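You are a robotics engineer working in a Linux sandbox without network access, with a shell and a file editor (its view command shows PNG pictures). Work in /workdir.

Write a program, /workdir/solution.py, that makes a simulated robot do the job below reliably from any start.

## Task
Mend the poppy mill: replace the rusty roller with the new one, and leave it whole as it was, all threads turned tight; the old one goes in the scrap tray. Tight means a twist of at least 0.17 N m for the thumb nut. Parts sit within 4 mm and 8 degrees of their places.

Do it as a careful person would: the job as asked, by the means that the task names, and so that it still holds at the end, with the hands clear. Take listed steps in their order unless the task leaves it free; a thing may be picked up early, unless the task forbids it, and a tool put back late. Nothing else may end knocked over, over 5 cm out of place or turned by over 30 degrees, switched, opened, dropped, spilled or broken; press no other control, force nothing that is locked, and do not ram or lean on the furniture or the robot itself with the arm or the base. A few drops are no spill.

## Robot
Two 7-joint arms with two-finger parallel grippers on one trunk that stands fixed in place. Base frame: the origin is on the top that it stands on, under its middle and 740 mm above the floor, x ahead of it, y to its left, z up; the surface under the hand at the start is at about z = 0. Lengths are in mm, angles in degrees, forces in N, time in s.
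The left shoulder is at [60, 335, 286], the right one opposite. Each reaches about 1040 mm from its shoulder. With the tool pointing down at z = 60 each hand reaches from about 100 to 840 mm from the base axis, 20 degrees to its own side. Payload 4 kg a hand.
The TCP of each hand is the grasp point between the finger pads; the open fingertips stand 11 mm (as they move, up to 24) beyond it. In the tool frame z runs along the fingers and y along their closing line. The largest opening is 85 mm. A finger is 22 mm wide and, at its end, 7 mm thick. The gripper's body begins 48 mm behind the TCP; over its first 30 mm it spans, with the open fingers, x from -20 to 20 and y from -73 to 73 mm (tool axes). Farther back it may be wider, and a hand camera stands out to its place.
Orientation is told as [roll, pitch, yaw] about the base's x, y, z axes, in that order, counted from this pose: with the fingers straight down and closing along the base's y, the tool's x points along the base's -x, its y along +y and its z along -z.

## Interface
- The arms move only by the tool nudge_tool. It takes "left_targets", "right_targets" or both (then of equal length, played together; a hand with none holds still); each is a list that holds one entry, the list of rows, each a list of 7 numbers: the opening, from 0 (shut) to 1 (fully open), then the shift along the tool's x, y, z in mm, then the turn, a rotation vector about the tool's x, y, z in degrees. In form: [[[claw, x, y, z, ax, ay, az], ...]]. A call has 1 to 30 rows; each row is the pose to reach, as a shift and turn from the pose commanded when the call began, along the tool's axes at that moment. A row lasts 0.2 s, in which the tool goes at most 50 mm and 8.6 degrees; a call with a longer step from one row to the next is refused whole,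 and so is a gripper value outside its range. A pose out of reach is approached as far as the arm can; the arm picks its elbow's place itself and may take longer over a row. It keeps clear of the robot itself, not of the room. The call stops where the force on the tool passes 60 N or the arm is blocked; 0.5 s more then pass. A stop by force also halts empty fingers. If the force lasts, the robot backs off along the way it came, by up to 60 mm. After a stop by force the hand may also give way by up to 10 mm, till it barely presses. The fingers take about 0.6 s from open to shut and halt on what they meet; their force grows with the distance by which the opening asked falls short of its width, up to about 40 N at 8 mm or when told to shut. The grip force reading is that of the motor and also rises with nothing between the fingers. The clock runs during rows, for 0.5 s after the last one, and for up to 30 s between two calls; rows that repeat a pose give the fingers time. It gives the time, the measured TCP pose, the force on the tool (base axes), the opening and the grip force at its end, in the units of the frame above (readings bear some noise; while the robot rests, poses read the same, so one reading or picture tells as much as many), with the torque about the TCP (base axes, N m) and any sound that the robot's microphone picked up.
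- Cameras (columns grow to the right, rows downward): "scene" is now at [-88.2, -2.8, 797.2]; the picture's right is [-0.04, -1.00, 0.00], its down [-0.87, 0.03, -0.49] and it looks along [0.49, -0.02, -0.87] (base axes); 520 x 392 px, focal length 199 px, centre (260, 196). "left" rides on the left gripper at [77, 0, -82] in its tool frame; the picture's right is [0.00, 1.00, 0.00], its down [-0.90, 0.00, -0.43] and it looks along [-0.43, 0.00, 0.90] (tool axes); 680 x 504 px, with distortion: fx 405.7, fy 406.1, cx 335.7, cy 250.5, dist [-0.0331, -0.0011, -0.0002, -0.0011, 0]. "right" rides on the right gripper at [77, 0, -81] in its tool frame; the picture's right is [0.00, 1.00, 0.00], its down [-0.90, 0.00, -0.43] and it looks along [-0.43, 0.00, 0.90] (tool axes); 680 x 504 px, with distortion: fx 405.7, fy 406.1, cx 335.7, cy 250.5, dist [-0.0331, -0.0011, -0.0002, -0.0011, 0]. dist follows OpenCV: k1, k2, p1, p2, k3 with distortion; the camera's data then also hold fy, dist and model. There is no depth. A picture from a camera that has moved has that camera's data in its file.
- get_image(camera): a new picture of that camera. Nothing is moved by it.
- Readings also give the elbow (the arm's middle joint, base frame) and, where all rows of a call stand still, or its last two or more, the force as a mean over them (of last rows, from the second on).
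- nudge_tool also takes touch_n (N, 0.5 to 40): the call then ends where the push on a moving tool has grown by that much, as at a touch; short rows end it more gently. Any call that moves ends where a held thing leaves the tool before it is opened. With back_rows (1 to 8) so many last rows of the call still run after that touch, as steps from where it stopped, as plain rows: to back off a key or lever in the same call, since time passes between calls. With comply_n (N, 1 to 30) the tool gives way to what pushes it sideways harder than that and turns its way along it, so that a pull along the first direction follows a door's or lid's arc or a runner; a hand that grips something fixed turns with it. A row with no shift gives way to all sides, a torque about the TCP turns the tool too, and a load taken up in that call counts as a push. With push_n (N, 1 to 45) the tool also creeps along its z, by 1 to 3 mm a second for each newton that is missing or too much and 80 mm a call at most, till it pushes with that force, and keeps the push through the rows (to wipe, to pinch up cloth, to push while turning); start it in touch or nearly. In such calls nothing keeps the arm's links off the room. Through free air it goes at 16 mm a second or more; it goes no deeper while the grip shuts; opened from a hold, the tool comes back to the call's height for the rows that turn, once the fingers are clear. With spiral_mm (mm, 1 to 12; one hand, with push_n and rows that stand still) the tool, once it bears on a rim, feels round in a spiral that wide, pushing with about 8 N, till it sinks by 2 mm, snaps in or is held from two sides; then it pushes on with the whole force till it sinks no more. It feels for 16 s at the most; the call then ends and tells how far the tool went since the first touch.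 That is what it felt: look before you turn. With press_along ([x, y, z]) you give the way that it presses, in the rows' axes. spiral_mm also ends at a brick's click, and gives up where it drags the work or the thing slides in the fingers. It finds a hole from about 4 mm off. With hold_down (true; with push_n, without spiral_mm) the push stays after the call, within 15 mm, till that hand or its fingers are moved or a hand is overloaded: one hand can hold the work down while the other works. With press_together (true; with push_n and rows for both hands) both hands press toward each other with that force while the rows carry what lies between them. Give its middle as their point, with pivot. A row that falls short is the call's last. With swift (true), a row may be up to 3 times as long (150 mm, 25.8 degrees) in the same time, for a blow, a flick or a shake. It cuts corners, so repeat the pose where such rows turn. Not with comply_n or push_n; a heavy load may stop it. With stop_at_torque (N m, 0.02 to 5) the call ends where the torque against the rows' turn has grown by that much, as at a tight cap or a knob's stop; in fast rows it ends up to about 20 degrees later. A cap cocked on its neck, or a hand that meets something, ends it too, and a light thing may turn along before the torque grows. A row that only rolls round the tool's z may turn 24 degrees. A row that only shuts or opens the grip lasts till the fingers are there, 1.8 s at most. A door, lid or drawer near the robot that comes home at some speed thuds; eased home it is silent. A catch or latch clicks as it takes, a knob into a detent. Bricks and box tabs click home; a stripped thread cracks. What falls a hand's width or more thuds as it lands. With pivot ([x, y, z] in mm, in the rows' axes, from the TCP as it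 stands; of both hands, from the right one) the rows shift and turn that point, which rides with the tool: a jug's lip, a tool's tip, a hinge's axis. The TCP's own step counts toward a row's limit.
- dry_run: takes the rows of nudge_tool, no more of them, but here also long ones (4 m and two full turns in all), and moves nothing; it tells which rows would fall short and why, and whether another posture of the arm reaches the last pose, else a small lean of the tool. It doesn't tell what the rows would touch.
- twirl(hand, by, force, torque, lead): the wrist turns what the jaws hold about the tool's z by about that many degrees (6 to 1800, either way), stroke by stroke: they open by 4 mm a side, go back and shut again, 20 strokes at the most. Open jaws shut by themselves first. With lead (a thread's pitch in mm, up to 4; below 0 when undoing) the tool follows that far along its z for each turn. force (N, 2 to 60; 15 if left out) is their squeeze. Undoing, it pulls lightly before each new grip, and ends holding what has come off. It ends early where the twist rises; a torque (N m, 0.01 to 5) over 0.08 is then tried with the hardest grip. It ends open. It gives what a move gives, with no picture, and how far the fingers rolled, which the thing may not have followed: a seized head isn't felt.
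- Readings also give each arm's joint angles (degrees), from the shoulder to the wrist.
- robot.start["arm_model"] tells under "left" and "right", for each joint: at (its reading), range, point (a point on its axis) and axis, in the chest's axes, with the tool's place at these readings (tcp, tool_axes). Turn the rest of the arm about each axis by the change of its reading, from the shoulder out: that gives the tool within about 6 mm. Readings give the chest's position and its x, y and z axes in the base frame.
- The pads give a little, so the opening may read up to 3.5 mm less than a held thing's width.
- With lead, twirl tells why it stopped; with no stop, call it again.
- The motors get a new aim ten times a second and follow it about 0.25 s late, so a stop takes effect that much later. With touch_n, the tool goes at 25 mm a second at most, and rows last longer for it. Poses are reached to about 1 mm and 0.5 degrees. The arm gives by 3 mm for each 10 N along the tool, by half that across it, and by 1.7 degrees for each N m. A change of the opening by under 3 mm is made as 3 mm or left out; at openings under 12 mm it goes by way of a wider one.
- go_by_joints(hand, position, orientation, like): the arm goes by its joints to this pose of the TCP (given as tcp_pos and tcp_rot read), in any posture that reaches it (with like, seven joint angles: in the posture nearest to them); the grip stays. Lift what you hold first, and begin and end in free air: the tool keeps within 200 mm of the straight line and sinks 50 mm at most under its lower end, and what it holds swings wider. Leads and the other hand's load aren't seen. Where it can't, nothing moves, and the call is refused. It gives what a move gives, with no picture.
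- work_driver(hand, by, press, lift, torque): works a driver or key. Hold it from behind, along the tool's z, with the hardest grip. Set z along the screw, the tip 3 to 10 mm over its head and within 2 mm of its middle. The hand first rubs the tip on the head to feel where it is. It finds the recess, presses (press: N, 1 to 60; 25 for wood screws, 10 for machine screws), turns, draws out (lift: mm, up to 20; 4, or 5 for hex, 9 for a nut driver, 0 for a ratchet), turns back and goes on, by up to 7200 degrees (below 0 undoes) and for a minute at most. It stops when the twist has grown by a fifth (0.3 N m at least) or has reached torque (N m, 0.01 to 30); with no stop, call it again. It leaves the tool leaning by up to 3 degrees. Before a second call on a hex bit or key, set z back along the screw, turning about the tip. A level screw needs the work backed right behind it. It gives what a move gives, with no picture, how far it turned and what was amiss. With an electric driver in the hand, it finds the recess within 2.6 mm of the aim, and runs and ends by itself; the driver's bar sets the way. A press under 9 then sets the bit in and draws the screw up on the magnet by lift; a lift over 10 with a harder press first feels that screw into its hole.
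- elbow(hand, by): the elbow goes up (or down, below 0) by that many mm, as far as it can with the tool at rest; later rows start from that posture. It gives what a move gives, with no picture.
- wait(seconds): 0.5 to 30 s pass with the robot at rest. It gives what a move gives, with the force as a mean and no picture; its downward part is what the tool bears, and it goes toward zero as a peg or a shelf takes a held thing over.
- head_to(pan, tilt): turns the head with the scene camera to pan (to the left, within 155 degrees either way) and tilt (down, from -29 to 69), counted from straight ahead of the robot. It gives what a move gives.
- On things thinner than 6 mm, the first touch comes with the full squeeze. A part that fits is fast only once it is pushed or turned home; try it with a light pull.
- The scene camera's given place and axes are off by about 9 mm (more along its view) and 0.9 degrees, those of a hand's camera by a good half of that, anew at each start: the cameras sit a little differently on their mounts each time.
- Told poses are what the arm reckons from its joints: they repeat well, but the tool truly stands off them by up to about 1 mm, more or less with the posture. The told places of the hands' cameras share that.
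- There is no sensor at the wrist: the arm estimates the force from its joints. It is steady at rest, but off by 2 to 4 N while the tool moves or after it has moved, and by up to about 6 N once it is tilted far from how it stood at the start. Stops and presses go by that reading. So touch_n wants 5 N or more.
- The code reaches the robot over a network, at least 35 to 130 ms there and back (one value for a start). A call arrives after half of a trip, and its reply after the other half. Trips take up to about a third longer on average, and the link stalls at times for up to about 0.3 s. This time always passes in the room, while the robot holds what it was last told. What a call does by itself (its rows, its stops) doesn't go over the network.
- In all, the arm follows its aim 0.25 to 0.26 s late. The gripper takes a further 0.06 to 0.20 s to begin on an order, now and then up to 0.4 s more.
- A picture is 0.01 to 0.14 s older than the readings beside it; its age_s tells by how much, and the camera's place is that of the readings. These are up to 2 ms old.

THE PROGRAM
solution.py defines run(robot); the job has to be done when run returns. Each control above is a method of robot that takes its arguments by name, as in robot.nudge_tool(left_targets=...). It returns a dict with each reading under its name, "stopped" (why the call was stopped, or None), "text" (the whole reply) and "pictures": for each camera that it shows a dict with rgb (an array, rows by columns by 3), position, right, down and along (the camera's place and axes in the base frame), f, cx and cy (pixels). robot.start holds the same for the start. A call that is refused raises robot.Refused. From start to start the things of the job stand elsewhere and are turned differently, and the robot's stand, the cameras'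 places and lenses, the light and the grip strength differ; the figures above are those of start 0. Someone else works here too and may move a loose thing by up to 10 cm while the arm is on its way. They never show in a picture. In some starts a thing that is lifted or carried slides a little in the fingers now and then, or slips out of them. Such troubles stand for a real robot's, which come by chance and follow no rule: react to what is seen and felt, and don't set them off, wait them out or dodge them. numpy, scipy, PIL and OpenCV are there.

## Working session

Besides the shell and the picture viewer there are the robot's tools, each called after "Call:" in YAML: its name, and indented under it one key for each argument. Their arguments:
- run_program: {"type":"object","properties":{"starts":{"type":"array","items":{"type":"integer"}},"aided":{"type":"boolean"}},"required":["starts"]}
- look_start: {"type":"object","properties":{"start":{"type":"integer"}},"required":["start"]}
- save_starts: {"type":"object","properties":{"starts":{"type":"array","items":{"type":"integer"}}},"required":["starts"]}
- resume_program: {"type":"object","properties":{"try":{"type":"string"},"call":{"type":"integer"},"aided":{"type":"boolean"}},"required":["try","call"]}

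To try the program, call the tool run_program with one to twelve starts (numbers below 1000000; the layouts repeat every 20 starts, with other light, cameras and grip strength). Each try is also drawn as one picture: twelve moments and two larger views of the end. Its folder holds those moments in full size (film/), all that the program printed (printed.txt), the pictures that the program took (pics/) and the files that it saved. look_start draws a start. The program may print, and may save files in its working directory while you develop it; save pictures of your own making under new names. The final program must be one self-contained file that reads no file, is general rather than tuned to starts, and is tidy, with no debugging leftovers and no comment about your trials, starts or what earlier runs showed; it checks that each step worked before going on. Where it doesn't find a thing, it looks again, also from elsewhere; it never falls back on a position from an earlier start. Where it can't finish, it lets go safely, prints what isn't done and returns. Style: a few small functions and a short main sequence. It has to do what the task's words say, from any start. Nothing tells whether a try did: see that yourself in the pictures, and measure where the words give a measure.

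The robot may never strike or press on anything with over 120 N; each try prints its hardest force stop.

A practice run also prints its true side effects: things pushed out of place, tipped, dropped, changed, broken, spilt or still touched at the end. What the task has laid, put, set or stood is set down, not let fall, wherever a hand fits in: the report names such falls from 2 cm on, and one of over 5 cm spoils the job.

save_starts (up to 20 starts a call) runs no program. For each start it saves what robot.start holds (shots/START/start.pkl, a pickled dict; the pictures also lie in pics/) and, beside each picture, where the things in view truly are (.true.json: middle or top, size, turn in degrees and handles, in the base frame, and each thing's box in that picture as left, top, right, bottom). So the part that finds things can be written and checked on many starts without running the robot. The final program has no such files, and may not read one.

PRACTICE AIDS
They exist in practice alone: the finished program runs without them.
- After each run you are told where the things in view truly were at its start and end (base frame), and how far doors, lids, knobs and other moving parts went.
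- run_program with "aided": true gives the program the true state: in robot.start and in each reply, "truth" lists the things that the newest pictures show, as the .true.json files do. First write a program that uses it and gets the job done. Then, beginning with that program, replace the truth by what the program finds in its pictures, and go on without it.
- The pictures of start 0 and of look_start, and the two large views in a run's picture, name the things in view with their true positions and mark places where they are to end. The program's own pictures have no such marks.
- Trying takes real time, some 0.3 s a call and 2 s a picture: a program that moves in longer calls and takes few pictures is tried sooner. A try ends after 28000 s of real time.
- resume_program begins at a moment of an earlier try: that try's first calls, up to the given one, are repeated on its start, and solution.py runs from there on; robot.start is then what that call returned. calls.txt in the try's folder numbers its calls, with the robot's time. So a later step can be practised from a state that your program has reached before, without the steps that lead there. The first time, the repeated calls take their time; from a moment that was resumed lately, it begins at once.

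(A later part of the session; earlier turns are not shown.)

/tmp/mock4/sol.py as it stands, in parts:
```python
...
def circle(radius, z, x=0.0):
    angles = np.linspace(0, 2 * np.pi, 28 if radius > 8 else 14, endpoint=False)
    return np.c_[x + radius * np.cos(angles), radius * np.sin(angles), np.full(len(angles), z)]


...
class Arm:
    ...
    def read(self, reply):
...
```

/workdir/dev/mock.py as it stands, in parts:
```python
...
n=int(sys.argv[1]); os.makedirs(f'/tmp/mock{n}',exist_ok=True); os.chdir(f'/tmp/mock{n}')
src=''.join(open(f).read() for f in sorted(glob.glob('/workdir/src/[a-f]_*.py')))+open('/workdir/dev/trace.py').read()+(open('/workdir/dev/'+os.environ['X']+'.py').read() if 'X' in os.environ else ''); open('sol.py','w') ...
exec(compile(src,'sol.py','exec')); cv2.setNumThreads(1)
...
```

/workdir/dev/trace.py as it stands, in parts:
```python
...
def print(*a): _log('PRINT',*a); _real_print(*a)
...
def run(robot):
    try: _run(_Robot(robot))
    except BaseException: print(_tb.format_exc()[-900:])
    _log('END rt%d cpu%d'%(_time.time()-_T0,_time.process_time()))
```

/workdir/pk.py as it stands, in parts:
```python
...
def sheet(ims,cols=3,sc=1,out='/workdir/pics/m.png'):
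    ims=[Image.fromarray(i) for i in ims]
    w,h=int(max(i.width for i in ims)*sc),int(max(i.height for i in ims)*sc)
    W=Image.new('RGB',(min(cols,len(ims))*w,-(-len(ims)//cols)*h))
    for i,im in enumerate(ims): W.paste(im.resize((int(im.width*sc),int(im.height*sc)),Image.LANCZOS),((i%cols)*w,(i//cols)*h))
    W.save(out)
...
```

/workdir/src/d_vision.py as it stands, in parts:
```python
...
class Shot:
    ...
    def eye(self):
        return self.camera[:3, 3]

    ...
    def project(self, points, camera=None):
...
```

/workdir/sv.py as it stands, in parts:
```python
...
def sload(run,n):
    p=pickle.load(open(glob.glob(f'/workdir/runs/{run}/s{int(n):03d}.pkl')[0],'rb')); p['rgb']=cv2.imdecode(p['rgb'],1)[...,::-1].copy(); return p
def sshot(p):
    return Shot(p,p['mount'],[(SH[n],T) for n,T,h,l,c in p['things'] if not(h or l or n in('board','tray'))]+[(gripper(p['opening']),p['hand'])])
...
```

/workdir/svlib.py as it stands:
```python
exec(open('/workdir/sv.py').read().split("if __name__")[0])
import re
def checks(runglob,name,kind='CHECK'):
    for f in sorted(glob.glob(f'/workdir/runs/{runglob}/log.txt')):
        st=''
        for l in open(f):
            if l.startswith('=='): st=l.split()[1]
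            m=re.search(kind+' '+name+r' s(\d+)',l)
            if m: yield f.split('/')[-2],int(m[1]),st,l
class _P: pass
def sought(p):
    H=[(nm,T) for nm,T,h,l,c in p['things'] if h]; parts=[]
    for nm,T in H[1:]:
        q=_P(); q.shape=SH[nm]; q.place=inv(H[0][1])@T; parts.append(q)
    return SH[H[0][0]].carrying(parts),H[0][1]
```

Call:
run_program:
  starts: [400,401,402,403,405,407,409,411,413,415,417,418]
  aided: true

```text
start 400: the program ran to its end; ended at 591 s after 176 calls; force stops 0; side effects: none; picture: runs/014_start400/film.png
truly, at the start (base frame, mm): poppy mill stand middle [306.0, 30.0, 66.0], turned -111.0 degrees; crank roller middle [315.0, 3.0, 64.0], turned -111.0 degrees; roller middle [374.0, 234.0, 31.0], turned -101.0 degrees; bearing bridge middle [306.0, 30.0, 94.0], turned -111.0 degrees; poppy hopper middle [306.0, 30.0, 141.0], turned -111.0 degrees; thumb nut middle [321.0, 69.0, 114.0], turned -111.0 degrees; thumb nut middle [292.0, -8.0, 114.0], turned -111.0 degrees; rusty roller middle [290.0, 36.0, 76.0], turned -111.0 degrees; scrap tray top [303.0, -277.0, 18.0], turned -90.0 degrees; poppy mill leaflet middle [585.0, -50.0, 133.0], turned -90.0 degrees; poppy mill board middle [301.0, -12.0, 17.0], turned -90.0 degrees; scrap tray middle [303.0, -277.0, 25.0], turned -90.0 degrees
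truly, at the end (base frame, mm): poppy mill stand middle [306.0, 30.0, 66.0], turned -111.0 degrees; crank roller middle [315.0, 3.0, 64.0], turned -111.0 degrees; roller middle [371.0, 235.0, 31.0], turned -101.0 degrees; bearing bridge middle [306.0, 30.0, 94.0], turned -111.0 degrees; poppy hopper middle [198.0, -214.0, 58.0], turned -21.0 degrees; thumb nut middle [321.0, 69.0, 114.0], turned -111.0 degrees; thumb nut middle [292.0, -8.0, 114.0], turned -111.0 degrees; rusty roller middle [290.0, 36.0, 76.0], turned -111.0 degrees; scrap tray top [303.0, -277.0, 18.0], turned -90.0 degrees; poppy mill board middle [301.0, -12.0, 17.0], turned -90.0 degrees; poppy mill leaflet middle [585.0, -50.0, 133.0], turned -90.0 degrees; scrap tray middle [303.0, -277.0, 25.0], turned -90.0 degrees
On the way to park the hopper: dev drop
On the way to install the hopper: the hopper is not where it was
^^^^^^^^^^^^^^^^^^^^^^^^^^^^
  File "solution.py", line 637, in travel
    self.follow(at_height(self.pose, max(self.pose[2, 3], target[2, 3])), target)
    ~~~~~~~~~~~^^^^^^^^^^^^^^^^^^^^^^^^^^^^^^^^^^^^^^^^^^^^^^^^^^^^^^^^^^^^^^^^^^
  File "solution.py", line 619, in follow
    self.move(station)
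    ~~~~~~~~~^^^^^^^^^
  File "solution.py", line 566, in move
    stopped = self.play([way * min(1, k / count) for k in range(1, count + 2)], **options)
  File "solution.py", line 553, in play
    stopped = self.read(self.robot.nudge_tool(**{self.name + "_targets": [rows]}, **options))["stopped"]
                        ~~~~~~~~~~~~~~~~~~~~~^^^^^^^^^^^^^^^^^^^^^^^^^^^^^^^^^^^^^^^^^^^^^^^
  File "solution.py", line 1133, in call
    if _time.time()-_T0>_LIMIT: raise SystemExit('real time budget')
                                ^^^^^^^^^^^^^^^^^^^^^^^^^^^^^^^^^^^^
SystemExit: real time budget

start 401: the program ran to its end; ended at 573 s after 180 calls; force stops 0; side effects: none; picture: runs/014_start401/film.png
truly, at the start (base frame, mm): poppy mill stand middle [337.0, -49.0, 66.0], turned -61.0 degrees; crank roller middle [364.0, -60.0, 64.0], turned -61.0 degrees; roller middle [343.0, 277.0, 31.0], turned -52.0 degrees; bearing bridge middle [337.0, -49.0, 94.0], turned -61.0 degrees; poppy hopper middle [337.0, -49.0, 141.0], turned -61.0 degrees; thumb nut middle [317.0, -13.0, 114.0], turned -61.0 degrees; rusty roller middle [322.0, -57.0, 76.0], turned -61.0 degrees; scrap tray top [322.0, -303.0, 18.0], turned -90.0 degrees; scrap tray middle [322.0, -303.0, 25.0], turned -90.0 degrees; poppy mill leaflet middle [609.0, 97.0, 133.0], turned -91.0 degrees; poppy mill board middle [320.0, -38.0, 17.0], turned -90.0 degrees
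truly, at the end (base frame, mm): poppy mill stand middle [334.0, -50.0, 66.0], turned -58.0 degrees; crank roller middle [360.0, -60.0, 64.0], turned -58.0 degrees; roller middle [345.0, 279.0, 31.0], turned -52.0 degrees; bearing bridge middle [334.0, -50.0, 94.0], turned -58.0 degrees; poppy hopper middle [220.0, -94.0, 58.0], turned 148.0 degrees; thumb nut middle [313.0, -15.0, 114.0], turned -58.0 degrees; thumb nut middle [356.0, -85.0, 114.0], turned -58.0 degrees; rusty roller middle [319.0, -60.0, 76.0], turned -58.0 degrees; scrap tray top [322.0, -303.0, 18.0], turned -90.0 degrees; poppy mill board middle [320.0, -38.0, 17.0], turned -90.0 degrees; poppy mill leaflet middle [609.0, 97.0, 133.0], turned -91.0 degrees; scrap tray middle [322.0, -303.0, 25.0], turned -90.0 degrees
On the way to park the hopper: dev drop
On the way to install the hopper: dev drop
~^^^^^^^^^^^^^^^^^^^^^^^^^^^^^^^^^^^^^^^^^^^^^
  File "solution.py", line 634, in travel
    self.follow(at_height(self.pose, start), levelled(self.pose, start))
    ~~~~~~~~~~~^^^^^^^^^^^^^^^^^^^^^^^^^^^^^^^^^^^^^^^^^^^^^^^^^^^^^^^^^
  File "solution.py", line 619, in follow
    self.move(station)
    ~~~~~~~~~^^^^^^^^^
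  File "solution.py", line 566, in move
    stopped = self.play([way * min(1, k / count) for k in range(1, count + 2)], **options)
  File "solution.py", line 553, in play
    stopped = self.read(self.robot.nudge_tool(**{self.name + "_targets": [rows]}, **options))["stopped"]
                        ~~~~~~~~~~~~~~~~~~~~~^^^^^^^^^^^^^^^^^^^^^^^^^^^^^^^^^^^^^^^^^^^^^^^
  File "solution.py", line 1133, in call
    if _time.time()-_T0>_LIMIT: raise SystemExit('real time budget')
                                ^^^^^^^^^^^^^^^^^^^^^^^^^^^^^^^^^^^^
SystemExit: real time budget

start 402: the program ran to its end; ended at 473 s after 123 calls; force stops 0; side effects: none; picture: runs/014_start402/film.png
truly, at the start (base frame, mm): poppy mill stand middle [281.0, -37.0, 66.0], turned -57.0 degrees; crank roller middle [308.0, -46.0, 64.0], turned -57.0 degrees; roller middle [309.0, 189.0, 31.0], turned 95.0 degrees; bearing bridge middle [281.0, -37.0, 94.0], turned -57.0 degrees; poppy hopper middle [281.0, -37.0, 141.0], turned -57.0 degrees; thumb nut middle [304.0, -71.0, 114.0], turned -57.0 degrees; rusty roller middle [266.0, -47.0, 76.0], turned -57.0 degrees; scrap tray top [337.0, -330.0, 18.0], turned -90.0 degrees; scrap tray middle [337.0, -330.0, 25.0], turned -90.0 degrees; poppy mill leaflet middle [621.0, -86.0, 133.0], turned -90.0 degrees; poppy mill board middle [339.0, -65.0, 17.0], turned -90.0 degrees
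truly, at the end (base frame, mm): poppy mill stand middle [281.0, -37.0, 66.0], turned -57.0 degrees; crank roller middle [308.0, -46.0, 64.0], turned -57.0 degrees; roller middle [306.0, 188.0, 31.0], turned 95.0 degrees; bearing bridge middle [281.0, -37.0, 94.0], turned -57.0 degrees; poppy hopper middle [409.0, -25.0, 58.0], turned 106.0 degrees; thumb nut middle [259.0, -3.0, 114.0], turned -57.0 degrees; thumb nut middle [304.0, -71.0, 114.0], turned -57.0 degrees; rusty roller middle [267.0, -47.0, 76.0], turned -57.0 degrees; scrap tray top [337.0, -330.0, 18.0], turned -90.0 degrees; poppy mill board middle [339.0, -65.0, 17.0], turned -90.0 degrees; poppy mill leaflet middle [621.0, -86.0, 133.0], turned -90.0 degrees; scrap tray middle [337.0, -330.0, 25.0], turned -90.0 degrees
On the way to park the hopper: dev drop
me)
    ~~~~~~~~~~~~~~~~~~~^^^^^^^^^^^^^^^^^^^
  File "solution.py", line 634, in travel
    self.follow(at_height(self.pose, start), levelled(self.pose, start))
    ~~~~~~~~~~~^^^^^^^^^^^^^^^^^^^^^^^^^^^^^^^^^^^^^^^^^^^^^^^^^^^^^^^^^
  File "solution.py", line 619, in follow
    self.move(station)
    ~~~~~~~~~^^^^^^^^^
  File "solution.py", line 566, in move
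    stopped = self.play([way * min(1, k / count) for k in range(1, count + 2)], **options)
  File "solution.py", line 553, in play
    stopped = self.read(self.robot.nudge_tool(**{self.name + "_targets": [rows]}, **options))["stopped"]
                        ~~~~~~~~~~~~~~~~~~~~~^^^^^^^^^^^^^^^^^^^^^^^^^^^^^^^^^^^^^^^^^^^^^^^
  File "solution.py", line 1133, in call
    if _time.time()-_T0>_LIMIT: raise SystemExit('real time budget')
                                ^^^^^^^^^^^^^^^^^^^^^^^^^^^^^^^^^^^^
SystemExit: real time budget

start 403: the program ran to its end; ended at 465 s after 125 calls; force stops 0; side effects: none; picture: runs/014_start403/film.png
truly, at the start (base frame, mm): poppy mill stand middle [335.0, -67.0, 66.0], turned -69.0 degrees; crank roller middle [360.0, -81.0, 64.0], turned -69.0 degrees; roller middle [394.0, 252.0, 31.0], turned -107.0 degrees; bearing bridge middle [335.0, -67.0, 94.0], turned -69.0 degrees; poppy hopper middle [335.0, -67.0, 141.0], turned -69.0 degrees; thumb nut middle [321.0, -28.0, 114.0], turned -69.0 degrees; thumb nut middle [350.0, -105.0, 114.0], turned -69.0 degrees; rusty roller middle [319.0, -73.0, 76.0], turned -69.0 degrees; scrap tray top [330.0, -279.0, 18.0], turned -91.0 degrees; scrap tray middle [330.0, -279.0, 25.0], turned -91.0 degrees; poppy mill leaflet middle [635.0, 0.0, 133.0], turned -90.0 degrees; poppy mill board middle [334.0, -14.0, 17.0], turned -91.0 degrees
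truly, at the end (base frame, mm): poppy mill stand middle [335.0, -67.0, 66.0], turned -69.0 degrees; crank roller middle [360.0, -81.0, 64.0], turned -69.0 degrees; roller middle [391.0, 253.0, 31.0], turned -107.0 degrees; bearing bridge middle [335.0, -67.0, 94.0], turned -69.0 degrees; poppy hopper middle [525.0, -168.0, 50.0], turned -90.0 degrees; thumb nut middle [321.0, -28.0, 114.0], turned -69.0 degrees; thumb nut middle [350.0, -105.0, 114.0], turned -69.0 degrees; rusty roller middle [318.0, -73.0, 76.0], turned -69.0 degrees; scrap tray top [330.0, -279.0, 18.0], turned -91.0 degrees; poppy mill board middle [334.0, -14.0, 17.0], turned -91.0 degrees; poppy mill leaflet middle [636.0, 0.0, 133.0], turned -90.0 degrees
On the way to park the hopper: dev drop
 look_round
    arm.travel(min(views, key=lambda view: arm.blindness(view, thing, best.pose)))
    ~~~~~~~~~~^^^^^^^^^^^^^^^^^^^^^^^^^^^^^^^^^^^^^^^^^^^^^^^^^^^^^^^^^^^^^^^^^^^^
  File "solution.py", line 635, in travel
    self.swing(levelled(target, height))
    ~~~~~~~~~~^^^^^^^^^^^^^^^^^^^^^^^^^^
  File "solution.py", line 611, in swing
    self.read(self.robot.go_by_joints(hand=self.name, position=target[:3, 3].tolist(),
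              ~~~~~~~~~~~~~~~~~~~~~~~^^^^^^^^^^^^^^^^^^^^^^^^^^^^^^^^^^^^^^^^^^^^^^^^^
                                      orientation=angles.tolist(), like=like.tolist()))
                                      ^^^^^^^^^^^^^^^^^^^^^^^^^^^^^^^^^^^^^^^^^^^^^^^^
  File "solution.py", line 1133, in call
    if _time.time()-_T0>_LIMIT: raise SystemExit('real time budget')
                                ^^^^^^^^^^^^^^^^^^^^^^^^^^^^^^^^^^^^
SystemExit: real time budget

start 405: the program ran to its end; ended at 653 s after 267 calls; force stops 0; side effects: none; picture: runs/014_start405/film.png
truly, at the start (base frame, mm): poppy mill stand middle [378.0, 24.0, 66.0], turned -84.0 degrees; crank roller middle [398.0, 3.0, 64.0], turned -84.0 degrees; roller middle [256.0, 202.0, 31.0], turned 77.0 degrees; bearing bridge middle [378.0, 24.0, 94.0], turned -84.0 degrees; poppy hopper middle [378.0, 24.0, 141.0], turned -84.0 degrees; thumb nut middle [374.0, 64.0, 114.0], turned -84.0 degrees; thumb nut middle [382.0, -17.0, 114.0], turned -84.0 degrees; rusty roller middle [360.0, 22.0, 76.0], turned -84.0 degrees; scrap tray top [301.0, -226.0, 18.0], turned -91.0 degrees; poppy mill leaflet middle [585.0, 50.0, 133.0], turned -90.0 degrees; scrap tray middle [301.0, -226.0, 25.0], turned -91.0 degrees; poppy mill board middle [304.0, 39.0, 17.0], turned -91.0 degrees
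truly, at the end (base frame, mm): poppy mill stand middle [378.0, 24.0, 66.0], turned -84.0 degrees; crank roller middle [398.0, 3.0, 64.0], turned -84.0 degrees; roller middle [259.0, 201.0, 31.0], turned 77.0 degrees; bearing bridge middle [378.0, 24.0, 94.0], turned -84.0 degrees; poppy hopper middle [379.0, 24.0, 141.0], turned -84.0 degrees; thumb nut middle [374.0, 64.0, 114.0], turned -84.0 degrees; thumb nut middle [382.0, -17.0, 114.0], turned -84.0 degrees; rusty roller middle [361.0, 22.0, 76.0], turned -84.0 degrees; scrap tray top [301.0, -226.0, 18.0], turned -91.0 degrees; scrap tray middle [301.0, -226.0, 25.0], turned -91.0 degrees
On the way to park the hopper: dev drop
On the way to install the hopper: dev drop
On the way to install the hopper: dev drop
On the way to install the hopper: the hopper is not where it was
The mill is mended, and the rusty roller is in the scrap tray.

start 407: the program ran to its end; ended at 503 s after 193 calls; force stops 0; side effects: none; picture: runs/014_start407/film.png
truly, at the start (base frame, mm): poppy mill stand middle [266.0, 10.0, 66.0], turned -106.0 degrees; crank roller middle [277.0, -17.0, 64.0], turned -106.0 degrees; roller middle [414.0, 249.0, 31.0], turned -54.0 degrees; bearing bridge middle [266.0, 10.0, 94.0], turned -106.0 degrees; poppy hopper middle [266.0, 10.0, 141.0], turned -106.0 degrees; thumb nut middle [277.0, 49.0, 114.0], turned -106.0 degrees; thumb nut middle [255.0, -30.0, 114.0], turned -106.0 degrees; rusty roller middle [249.0, 14.0, 76.0], turned -106.0 degrees; scrap tray top [337.0, -296.0, 18.0], turned -89.0 degrees; poppy mill board middle [334.0, -31.0, 17.0], turned -89.0 degrees; scrap tray middle [337.0, -296.0, 25.0], turned -89.0 degrees; poppy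 mill leaflet middle [633.0, 8.0, 133.0], turned -90.0 degrees
truly, at the end (base frame, mm): poppy mill stand middle [266.0, 10.0, 66.0], turned -106.0 degrees; crank roller middle [277.0, -17.0, 64.0], turned -106.0 degrees; roller middle [412.0, 248.0, 31.0], turned -54.0 degrees; bearing bridge middle [266.0, 10.0, 94.0], turned -106.0 degrees; poppy hopper middle [266.0, 9.0, 141.0], turned 74.0 degrees; thumb nut middle [277.0, 49.0, 114.0], turned -106.0 degrees; thumb nut middle [255.0, -30.0, 114.0], turned -106.0 degrees; rusty roller middle [249.0, 14.0, 76.0], turned -106.0 degrees; scrap tray top [337.0, -296.0, 18.0], turned -89.0 degrees; scrap tray middle [337.0, -296.0, 25.0], turned -89.0 degrees
On the way to park the hopper: dev drop
On the way to install the hopper: it slipped out of the fingers
On the way to install the hopper: the hopper is not where it was
The mill is mended, and the rusty roller is in the scrap tray.

start 409: the program ran to its end; ended at 534 s after 156 calls; force stops 0; side effects: none; picture: runs/014_start409/film.png
truly, at the start (base frame, mm): poppy mill stand middle [343.0, -100.0, 66.0], turned -110.0 degrees; crank roller middle [351.0, -127.0, 64.0], turned -110.0 degrees; roller middle [313.0, 212.0, 31.0], turned -100.0 degrees; bearing bridge middle [343.0, -100.0, 94.0], turned -110.0 degrees; poppy hopper middle [343.0, -100.0, 141.0], turned -110.0 degrees; thumb nut middle [357.0, -62.0, 114.0], turned -110.0 degrees; thumb nut middle [328.0, -139.0, 114.0], turned -110.0 degrees; rusty roller middle [326.0, -94.0, 76.0], turned -110.0 degrees; scrap tray top [360.0, -315.0, 18.0], turned -90.0 degrees; poppy mill leaflet middle [635.0, -50.0, 133.0], turned -90.0 degrees; scrap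 tray middle [360.0, -315.0, 25.0], turned -90.0 degrees; poppy mill board middle [360.0, -50.0, 17.0], turned -90.0 degrees
truly, at the end (base frame, mm): poppy mill stand middle [343.0, -100.0, 66.0], turned -110.0 degrees; crank roller middle [351.0, -127.0, 64.0], turned -110.0 degrees; roller middle [310.0, 213.0, 31.0], turned -100.0 degrees; bearing bridge middle [343.0, -100.0, 94.0], turned -110.0 degrees; poppy hopper middle [617.0, -304.0, 24.0], turned -135.0 degrees; thumb nut middle [357.0, -62.0, 114.0], turned -110.0 degrees; thumb nut middle [328.0, -139.0, 114.0], turned -110.0 degrees; rusty roller middle [326.0, -94.0, 76.0], turned -110.0 degrees; scrap tray top [360.0, -315.0, 18.0], turned -90.0 degrees; poppy mill board middle [360.0, -50.0, 17.0], turned -90.0 degrees; poppy mill leaflet middle [635.0, -50.0, 133.0], turned -90.0 degrees; scrap tray middle [360.0, -315.0, 25.0], turned -90.0 degrees
On the way to park the hopper: dev drop
On the way to install the hopper: dev drop
take_step
    find(bench, arm, thing)
    ~~~~^^^^^^^^^^^^^^^^^^^
  File "solution.py", line 1163, in g
    try: return fn(bench,arm,thing,*a)
                ~~^^^^^^^^^^^^^^^^^^^^
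  File "solution.py", line 754, in find
    fits.append(look_round(bench, arm, thing, spot))
                ~~~~~~~~~~^^^^^^^^^^^^^^^^^^^^^^^^^
  File "solution.py", line 743, in look_round
    shots.append(arm.look(sought))
                 ~~~~~~~~^^^^^^^^
  File "solution.py", line 1146, in _look2
    shot=_look(self,hidden); _N[1]+=1
  File "solution.py", line 654, in look
    picture = self.robot.get_image(camera=self.name)["pictures"][self.name]
              ~~~~~~~~~~~~~~~~~~~~^^^^^^^^^^^^^^^^^^
  File "solution.py", line 1133, in call
    if _time.time()-_T0>_LIMIT: raise SystemExit('real time budget')
                                ^^^^^^^^^^^^^^^^^^^^^^^^^^^^^^^^^^^^
SystemExit: real time budget

start 411: the program ran to its end; ended at 490 s after 147 calls; force stops 0; side effects: none; picture: runs/014_start411/film.png
truly, at the start (base frame, mm): poppy mill stand middle [302.0, -93.0, 66.0], turned -50.0 degrees; crank roller middle [330.0, -99.0, 64.0], turned -50.0 degrees; roller middle [331.0, 310.0, 31.0], turned -3.0 degrees; bearing bridge middle [302.0, -93.0, 94.0], turned -50.0 degrees; poppy hopper middle [302.0, -93.0, 141.0], turned -50.0 degrees; thumb nut middle [276.0, -62.0, 114.0], turned -50.0 degrees; thumb nut middle [328.0, -125.0, 114.0], turned -50.0 degrees; rusty roller middle [289.0, -105.0, 76.0], turned -50.0 degrees; scrap tray top [301.0, -283.0, 18.0], turned -90.0 degrees; scrap tray middle [301.0, -283.0, 25.0], turned -90.0 degrees; poppy mill leaflet middle [586.0, -65.0, 133.0], turned -91.0 degrees; poppy mill board middle [300.0, -18.0, 17.0], turned -90.0 degrees
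truly, at the end (base frame, mm): poppy mill stand middle [302.0, -93.0, 66.0], turned -50.0 degrees; crank roller middle [330.0, -99.0, 64.0], turned -50.0 degrees; roller middle [331.0, 308.0, 31.0], turned -3.0 degrees; bearing bridge middle [302.0, -93.0, 94.0], turned -50.0 degrees; poppy hopper middle [471.0, -4.0, 38.0], turned -155.0 degrees; thumb nut middle [276.0, -62.0, 114.0], turned -50.0 degrees; thumb nut middle [328.0, -125.0, 114.0], turned -50.0 degrees; rusty roller middle [288.0, -105.0, 76.0], turned -50.0 degrees; scrap tray top [301.0, -283.0, 18.0], turned -90.0 degrees; poppy mill board middle [300.0, -18.0, 17.0], turned -90.0 degrees
On the way to park the hopper: dev drop
On the way to install the hopper: dev drop
 look_round
    arm.travel(min(views, key=lambda view: arm.blindness(view, thing, best.pose)))
    ~~~~~~~~~~^^^^^^^^^^^^^^^^^^^^^^^^^^^^^^^^^^^^^^^^^^^^^^^^^^^^^^^^^^^^^^^^^^^^
  File "solution.py", line 635, in travel
    self.swing(levelled(target, height))
    ~~~~~~~~~~^^^^^^^^^^^^^^^^^^^^^^^^^^
  File "solution.py", line 611, in swing
    self.read(self.robot.go_by_joints(hand=self.name, position=target[:3, 3].tolist(),
              ~~~~~~~~~~~~~~~~~~~~~~~^^^^^^^^^^^^^^^^^^^^^^^^^^^^^^^^^^^^^^^^^^^^^^^^^
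                                      orientation=angles.tolist(), like=like.tolist()))
                                      ^^^^^^^^^^^^^^^^^^^^^^^^^^^^^^^^^^^^^^^^^^^^^^^^
  File "solution.py", line 1133, in call
    if _time.time()-_T0>_LIMIT: raise SystemExit('real time budget')
                                ^^^^^^^^^^^^^^^^^^^^^^^^^^^^^^^^^^^^
SystemExit: real time budget

start 413: the program ran to its end; ended at 430 s after 170 calls; force stops 0; side effects: none; picture: runs/014_start413/film.png
truly, at the start (base frame, mm): poppy mill stand middle [252.0, 135.0, 66.0], turned -65.0 degrees; crank roller middle [278.0, 122.0, 64.0], turned -65.0 degrees; roller middle [386.0, 360.0, 31.0], turned -113.0 degrees; bearing bridge middle [252.0, 135.0, 94.0], turned -65.0 degrees; poppy hopper middle [252.0, 135.0, 141.0], turned -65.0 degrees; thumb nut middle [269.0, 97.0, 114.0], turned -65.0 degrees; rusty roller middle [236.0, 127.0, 76.0], turned -65.0 degrees; scrap tray top [315.0, -128.0, 18.0], turned -91.0 degrees; poppy mill board middle [321.0, 137.0, 17.0], turned -91.0 degrees; scrap tray middle [315.0, -128.0, 25.0], turned -91.0 degrees; poppy mill leaflet middle [623.0, 92.0, 133.0], turned -87.0 degrees
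truly, at the end (base frame, mm): poppy mill stand middle [252.0, 135.0, 66.0], turned -65.0 degrees; crank roller middle [278.0, 122.0, 64.0], turned -65.0 degrees; roller middle [384.0, 361.0, 31.0], turned -113.0 degrees; bearing bridge middle [252.0, 135.0, 94.0], turned -65.0 degrees; poppy hopper middle [252.0, 134.0, 141.0], turned 114.0 degrees; thumb nut middle [269.0, 97.0, 114.0], turned -65.0 degrees; rusty roller middle [235.0, 127.0, 76.0], turned -65.0 degrees; scrap tray top [315.0, -128.0, 18.0], turned -91.0 degrees
On the way to park the hopper: dev drop
The mill is mended, and the rusty roller is in the scrap tray.

start 415: the program ran to its end; ended at 471 s after 193 calls; force stops 0; side effects: none; picture: runs/014_start415/film.png
truly, at the start (base frame, mm): poppy mill stand middle [267.0, 42.0, 66.0], turned -107.0 degrees; crank roller middle [277.0, 16.0, 64.0], turned -107.0 degrees; roller middle [371.0, 332.0, 31.0], turned -72.0 degrees; bearing bridge middle [267.0, 42.0, 94.0], turned -107.0 degrees; poppy hopper middle [267.0, 42.0, 141.0], turned -107.0 degrees; thumb nut middle [255.0, 3.0, 114.0], turned -107.0 degrees; rusty roller middle [250.0, 48.0, 76.0], turned -107.0 degrees; scrap tray top [310.0, -215.0, 18.0], turned -90.0 degrees; scrap tray middle [310.0, -215.0, 25.0], turned -90.0 degrees; poppy mill leaflet middle [585.0, 50.0, 133.0], turned -90.0 degrees; poppy mill board middle [310.0, 50.0, 17.0], turned -90.0 degrees
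truly, at the end (base frame, mm): poppy mill stand middle [267.0, 42.0, 66.0], turned -107.0 degrees; crank roller middle [277.0, 16.0, 64.0], turned -107.0 degrees; roller middle [368.0, 331.0, 31.0], turned -72.0 degrees; bearing bridge middle [267.0, 42.0, 94.0], turned -107.0 degrees; poppy hopper middle [267.0, 42.0, 141.0], turned -108.0 degrees; thumb nut middle [255.0, 3.0, 114.0], turned -107.0 degrees; rusty roller middle [249.0, 48.0, 76.0], turned -107.0 degrees; scrap tray top [310.0, -215.0, 18.0], turned -90.0 degrees
On the way to park the hopper: dev drop
On the way to install the hopper: dev drop
The mill is mended, and the rusty roller is in the scrap tray.

start 417: the program ran to its end; ended at 610 s after 217 calls; force stops 0; side effects: none; picture: runs/014_start417/film.png
truly, at the start (base frame, mm): poppy mill stand middle [329.0, -165.0, 66.0], turned -59.0 degrees; crank roller middle [356.0, -175.0, 64.0], turned -59.0 degrees; roller middle [421.0, 155.0, 31.0], turned -77.0 degrees; bearing bridge middle [329.0, -165.0, 94.0], turned -59.0 degrees; poppy hopper middle [329.0, -165.0, 141.0], turned -59.0 degrees; thumb nut middle [308.0, -130.0, 114.0], turned -59.0 degrees; thumb nut middle [351.0, -200.0, 114.0], turned -59.0 degrees; rusty roller middle [314.0, -174.0, 76.0], turned -59.0 degrees; scrap tray top [343.0, -356.0, 18.0], turned -90.0 degrees; poppy mill leaflet middle [635.0, -100.0, 133.0], turned -90.0 degrees; scrap tray middle [343.0, -356.0, 25.0], turned -90.0 degrees; poppy mill board middle [341.0, -91.0, 17.0], turned -90.0 degrees
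truly, at the end (base frame, mm): poppy mill stand middle [329.0, -165.0, 66.0], turned -59.0 degrees; crank roller middle [357.0, -175.0, 64.0], turned -59.0 degrees; roller middle [418.0, 154.0, 31.0], turned -77.0 degrees; bearing bridge middle [329.0, -165.0, 94.0], turned -59.0 degrees; poppy hopper middle [322.0, -169.0, 144.0], turned 120.0 degrees; thumb nut middle [308.0, -130.0, 114.0], turned -59.0 degrees; thumb nut middle [351.0, -200.0, 114.0], turned -59.0 degrees; rusty roller middle [314.0, -174.0, 76.0], turned -59.0 degrees; scrap tray top [343.0, -356.0, 18.0], turned -90.0 degrees; poppy mill leaflet middle [635.0, -100.0, 133.0], turned -90.0 degrees; poppy mill board middle [341.0, -91.0, 17.0], turned -90.0 degrees
On the way to park the hopper: dev drop
On the way to install the hopper: dev drop
On the way to install the hopper: the hopper is not where it was
On the way to install the hopper: dev drop
 look_round
    arm.travel(min(views, key=lambda view: arm.blindness(view, thing, best.pose)))
    ~~~~~~~~~~^^^^^^^^^^^^^^^^^^^^^^^^^^^^^^^^^^^^^^^^^^^^^^^^^^^^^^^^^^^^^^^^^^^^
  File "solution.py", line 635, in travel
    self.swing(levelled(target, height))
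    ~~~~~~~~~~^^^^^^^^^^^^^^^^^^^^^^^^^^
  File "solution.py", line 611, in swing
    self.read(self.robot.go_by_joints(hand=self.name, position=target[:3, 3].tolist(),
              ~~~~~~~~~~~~~~~~~~~~~~~^^^^^^^^^^^^^^^^^^^^^^^^^^^^^^^^^^^^^^^^^^^^^^^^^
                                      orientation=angles.tolist(), like=like.tolist()))
                                      ^^^^^^^^^^^^^^^^^^^^^^^^^^^^^^^^^^^^^^^^^^^^^^^^
  File "solution.py", line 1133, in call
    if _time.time()-_T0>_LIMIT: raise SystemExit('real time budget')
                                ^^^^^^^^^^^^^^^^^^^^^^^^^^^^^^^^^^^^
SystemExit: real time budget

start 418: the program ran to its end; ended at 476 s after 124 calls; force stops 0; side effects: none; picture: runs/014_start418/film.png
truly, at the start (base frame, mm): poppy mill stand middle [338.0, -148.0, 66.0], turned -63.0 degrees; crank roller middle [364.0, -160.0, 64.0], turned -63.0 degrees; roller middle [322.0, 220.0, 31.0], turned -180.0 degrees; bearing bridge middle [338.0, -148.0, 94.0], turned -63.0 degrees; poppy hopper middle [338.0, -148.0, 141.0], turned -63.0 degrees; thumb nut middle [319.0, -112.0, 114.0], turned -63.0 degrees; thumb nut middle [357.0, -184.0, 114.0], turned -63.0 degrees; rusty roller middle [321.0, -156.0, 76.0], turned -63.0 degrees; scrap tray top [287.0, -340.0, 18.0], turned -90.0 degrees; poppy mill leaflet middle [577.0, -103.0, 133.0], turned -90.0 degrees; poppy mill board middle [288.0, -75.0, 17.0], turned -90.0 degrees; scrap tray middle [287.0, -340.0, 25.0], turned -90.0 degrees
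truly, at the end (base frame, mm): poppy mill stand middle [338.0, -148.0, 66.0], turned -63.0 degrees; crank roller middle [364.0, -160.0, 64.0], turned -63.0 degrees; roller middle [322.0, 220.0, 31.0], turned -180.0 degrees; bearing bridge middle [338.0, -148.0, 94.0], turned -63.0 degrees; poppy hopper middle [397.0, -245.0, 72.0], turned 102.0 degrees; thumb nut middle [319.0, -112.0, 114.0], turned -63.0 degrees; thumb nut middle [357.0, -184.0, 114.0], turned -63.0 degrees; rusty roller middle [321.0, -156.0, 76.0], turned -63.0 degrees; scrap tray top [287.0, -340.0, 18.0], turned -90.0 degrees; poppy mill leaflet middle [577.0, -103.0, 133.0], turned -90.0 degrees; poppy mill board middle [288.0, -75.0, 17.0], turned -90.0 degrees; scrap tray middle [287.0, -340.0, 25.0], turned -90.0 degrees
On the way to park the hopper: dev drop
me)
    ~~~~~~~~~~~~~~~~~~~^^^^^^^^^^^^^^^^^^^
  File "solution.py", line 634, in travel
    self.follow(at_height(self.pose, start), levelled(self.pose, start))
    ~~~~~~~~~~~^^^^^^^^^^^^^^^^^^^^^^^^^^^^^^^^^^^^^^^^^^^^^^^^^^^^^^^^^
  File "solution.py", line 619, in follow
    self.move(station)
    ~~~~~~~~~^^^^^^^^^
  File "solution.py", line 566, in move
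    stopped = self.play([way * min(1, k / count) for k in range(1, count + 2)], **options)
  File "solution.py", line 553, in play
    stopped = self.read(self.robot.nudge_tool(**{self.name + "_targets": [rows]}, **options))["stopped"]
                        ~~~~~~~~~~~~~~~~~~~~~^^^^^^^^^^^^^^^^^^^^^^^^^^^^^^^^^^^^^^^^^^^^^^^
  File "solution.py", line 1133, in call
    if _time.time()-_T0>_LIMIT: raise SystemExit('real time budget')
                                ^^^^^^^^^^^^^^^^^^^^^^^^^^^^^^^^^^^^
SystemExit: real time budget
```

```bash
cd /workdir; python3 - <<'E'
s=open('dev/trace.py').read()
s=s.replace("    except BaseException: print(","    except SystemExit: print('real time budget')\n    except BaseException: print(")
open('dev/trace.py','w').write(s)
E
python3 ev.py 014 | sed 's/hopper//g; s/PRINT [^;]*;//'; grep -H "FIND hopper" runs/014_start*/log.txt | sed 's/runs.014_start//; s/.log.txt: *FIND hopper//; s/ at .*ERR/ ERR/; s/ [0-9][0-9] / /g; s/ [0-9][0-9] / /g' | cut -c1-420
```

```text
400 F tray s17(304,-278,14)e1 0/0; DROP;  F  s24(412,-221,32)e0 66/66; !the not where; F  s43(192,-120,14)e94 0/0; PRINT ^^^^^^^^^^^^^^^^^^^^^^^^^^^^; END rt1924 cpu337
401 DROP;  F  s27(194,-209,32)e1 81/82; DROP; PRINT On the way to install the : dev drop; F  s44(341,-69,152)e186 2/180; PRINT ~^^^^^^^^^^^^^^^^^^^^^^^^^^^^^^^^^^^^^^^^^^^^^; END rt1934 cpu339
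402 DROP;  F  s36(291,-45,148)e181 3/180; PRINT me); END rt1921 cpu363
403 DROP;  F  s37(361,-114,170)e239 0/161; PRINT  look_round; END rt1976 cpu393
405 F tray s17(302,-227,14)e1 0/0; DROP;  F  s24(250,-4,35)e1 76/77; DROP; PRINT On the way to install the : dev drop; F  s32(368,8,121)e1 52/53; DROP; PRINT On the way to install the : dev drop; F  s43(228,-47,32)e0 66/66; !the not where; F  s50(326,380,14)e1 0/0; !mill mended; END rt1787 cpu241
407 DROP;  F  s21(443,-189,33)e1 83/84; !the slipped; F  s32(464,-23,31)e1 81/82; !the not where; F  s37(464,-23,32)e1 81/82; !mill mended; END rt1675 cpu258
409 DROP;  F  s24(86,-14,18)e1 66/66; DROP; PRINT On the way to install the : dev drop; F  s42(478,-302,132)e208 4/82; PRINT take_step; END rt1914 cpu373
411 DROP;  F  s21(302,-93,97)e0 0/0; DROP; PRINT On the way to install the : dev drop; F  s40(318,-110,136)e237 8/73; PRINT  look_round; END rt1921 cpu353
413 DROP;  F  s24(440,-95,35)e1 77/77; F  s29(436,205,32)e1 66/66; !mill mended; END rt1183 cpu162
415 DROP;  F  s21(474,-68,32)e1 81/82; DROP; PRINT On the way to install the : dev drop; F  s32(423,-318,35)e1 77/78; !mill mended; END rt1242 cpu162
417 DROP;  F  s21(436,-276,32)e1 66/66; DROP; PRINT On the way to install the : dev drop; F  s29(451,-364,32)e1 80/82; !the not where; F  s33(451,-364,32)e1 81/82; DROP; PRINT On the way to install the : dev drop; F  s51(333,-159,173)e73 3/16; PRINT  look_round; END rt1920 cpu323
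418 DROP;  F  s36(360,-203,150)e134 4/99; PRINT me); END rt1904 cpu367
400 s24 1:76/67 1:44/77 r78/66 ERR -0.0 0.0 0.5 tilt66/66 cpu33.2
400 s43 1:99/0 1:73/1 1:55/63 1:93/5 1:66/57 1:52/180 r32/55 r25/179 1:74/11 1:51/173 r47/13 1:55/64 1:33/84 1:65/25 1:49/179 ERR -71.5 -60.9 0.0 tilt0/0 cpu256.9
401 s27 1:80/7 r42/4 1:74/20 1:50/179 r53/12 1:88/79 r85/82 ERR 0.7 0.3 0.2 tilt81/82 cpu98.5
401 s44 1:84/6 r39/8 1:66/11 1:48/178 r44/7 r28/178 1:70/16 1:44/104 r34/17 1:64/23 1:47/178 r33/23 r27/178 ERR -101.8 72.9 137.7 tilt2/180 cpu201.5
402 s36 1:68/53 1:53/179 r41/60 r29/170 1:69/54 1:53/65 r34/45 r27/65 1:66/7 1:42/66 r37/10 1:70/30 1:52/179 r50/30 r23/180 1:48/68 1:57/62 r21/71 r15/62 1:41/56 1:40/86 r27/59 r26/90 ERR 70.7 -99.9 133.1 tilt3/180 cpu325.0
403 s37 1:65/7 1:55/179 r33/2 r28/179 1:76/35 1:54/171 r52/40 r31/172 1:56/63 1:58/85 r27/49 r22/85 1:67/57 1:63/172 r25/57 r29/174 1:50/63 1:41/97 r26/58 r23/97 1:60/17 1:51/67 r23/16 r21/67 1:58/7 1:82/174 ERR 15.8 -172.2 164.6 tilt0/161 cpu354.7
405 s24 1:82/77 r73/77 ERR 0.3 -0.6 0.4 tilt76/77 cpu24.2
405 s32 1:79/69 1:83/53 r29/69 r84/53 ERR -0.5 0.7 -0.2 tilt52/53 cpu60.7
405 s43 1:64/85 1:56/81 r29/81 r35/79 1:81/67 r69/66 ERR -0.0 -0.2 0.3 tilt66/66 cpu70.8
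405 s50 1:80/0 r86/0 ERR -0.1 1.2 -0.3 tilt0/0 cpu25.1
407 s21 1:87/81 r81/84 ERR 0.5 0.4 0.7 tilt83/84 cpu20.9
407 s32 1:68/63 1:54/75 r38/43 r22/76 1:68/14 1:58/66 r40/15 r21/65 1:80/81 1:37/86 r81/81 ERR 0.5 0.8 -0.0 tilt81/82 cpu156.7
407 s37 1:83/81 r83/81 ERR 0.5 0.9 0.4 tilt81/82 cpu31.8
409 s24 1:58/9 1:50/178 r29/11 r29/178 1:72/67 1:78/83 r70/67 r36/83 ERR -0.4 -0.9 0.0 tilt66/66 cpu91.5
409 s42 1:71/48 1:66/60 r33/51 r22/61 1:52/4 1:62/47 r18/6 r17/47 1:72/20 1:46/177 r36/18 1:39/66 1:42/84 r18/68 r13/84 1:38/92 1:77/83 ERR 105.4 -97.1 151.0 tilt4/82 cpu242.2
411 s21 1:90/53 r45/53 ERR 0.4 0.0 -0.3 tilt0/0 cpu27.0
411 s40 1:80/9 1:51/179 r54/17 1:65/4 1:53/179 r41/8 r30/179 1:81/11 r45/16 1:66/84 1:49/72 r56/74 r20/72 1:74/55 1:69/178 r32/55 r36/177 1:55/8 1:53/67 ERR 156.5 -107.0 141.6 tilt8/73 cpu287.8
413 s24 1:82/83 r46/83 1:84/76 r79/77 ERR 0.9 -0.2 -0.6 tilt77/77 cpu50.0
413 s29 1:76/67 1:58/56 r75/67 r46/62 ERR 0.3 -0.4 0.4 tilt66/66 cpu62.7
415 s21 1:71/93 1:57/168 r74/81 r29/168 ERR -0.5 -0.3 0.5 tilt81/82 cpu51.9
415 s32 1:60/61 1:46/67 r28/56 r15/68 1:80/78 r79/78 ERR -0.5 -0.7 0.6 tilt77/78 cpu63.6
417 s21 1:82/66 r82/66 ERR -0.1 -1.2 0.4 tilt66/66 cpu25.0
417 s29 1:83/81 r77/81 ERR 0.0 -0.5 0.7 tilt80/82 cpu23.1
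417 s33 1:85/81 r78/81 ERR 0.1 -0.5 0.7 tilt81/82 cpu23.6
417 s51 1:91/52 r53/52 1:82/18 r41/10 1:63/45 1:68/45 r58/28 r50/45 1:56/164 1:52/93 r38/164 r26/92 1:57/58 1:53/71 ERR -11.4 0.4 72.3 tilt3/16 cpu209.0
418 s36 1:70/8 1:50/168 r30/12 r29/168 1:73/12 1:58/178 r44/21 r33/178 1:58/63 1:61/174 r28/74 r25/173 1:75/49 1:52/19 r45/65 1:46/51 1:51/85 r33/23 r29/87 1:62/84 1:68/70 r29/84 r15/70 ERR -1.9 -57.8 120.8 tilt4/99 cpu332.7
```

```bash
cd /workdir; python3 - <<'E'
exec(open('/workdir/svlib.py').read())
ims=[]
for run,n in ((400,29),(400,32),(401,33),(401,36),(402,19),(402,22),(403,19),(409,30),(411,25),(417,37),(418,19),(407,26)):
    p=sload(f'014_start{run}',n); s=sshot(p); im=gam(p['rgb'],.7).copy(); T=[t for t in p['truth'] if t['name']=='poppy hopper']
    print(run,n,[nm for nm,T_,h,l,c in p['things'] if h][:1],T and [T[0][k] for k in('centre','tilt')],s.eye.round())
    if T: cv2.circle(im,tuple(int(v) for v in s.project(np.array(T[0]['centre']))),8,(255,0,0),2)
    ims.append(im)
sheet(ims,3,.62)
E
```

```text
400 29 ['hopper'] [[198.0, -214.0, 58.0], 0] [ 219. -224.  369.]
400 32 ['hopper'] [[198.0, -214.0, 58.0], 0] [ 297. -301.  272.]
401 33 ['hopper'] [[220.0, -94.0, 58.0], 180] [412.   3. 356.]
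401 36 ['hopper'] [[220.0, -94.0, 58.0], 180] [487. -70. 356.]
402 19 ['hopper'] [[409.0, -25.0, 58.0], 180] [359.  44. 368.]
402 22 ['hopper'] [[409.0, -25.0, 58.0], 180] [291. 130. 369.]
403 19 ['hopper'] [[525.0, -168.0, 50.0], 161] [444. -49. 361.]
409 30 ['hopper'] [[617.0, -304.0, 24.0], 82] [ 582. -297.  358.]
411 25 ['hopper'] [[469.0, -4.0, 38.0], 74] [392. -43. 357.]
417 37 ['hopper'] [[234.0, 42.0, 58.0], 0] [268. 107. 232.]
418 19 ['hopper'] [[397.0, -245.0, 72.0], 99] [ 455. -162.  355.]
407 26 ['hopper'] [[477.0, 19.0, 38.0], 82] [404.  30. 260.]
```

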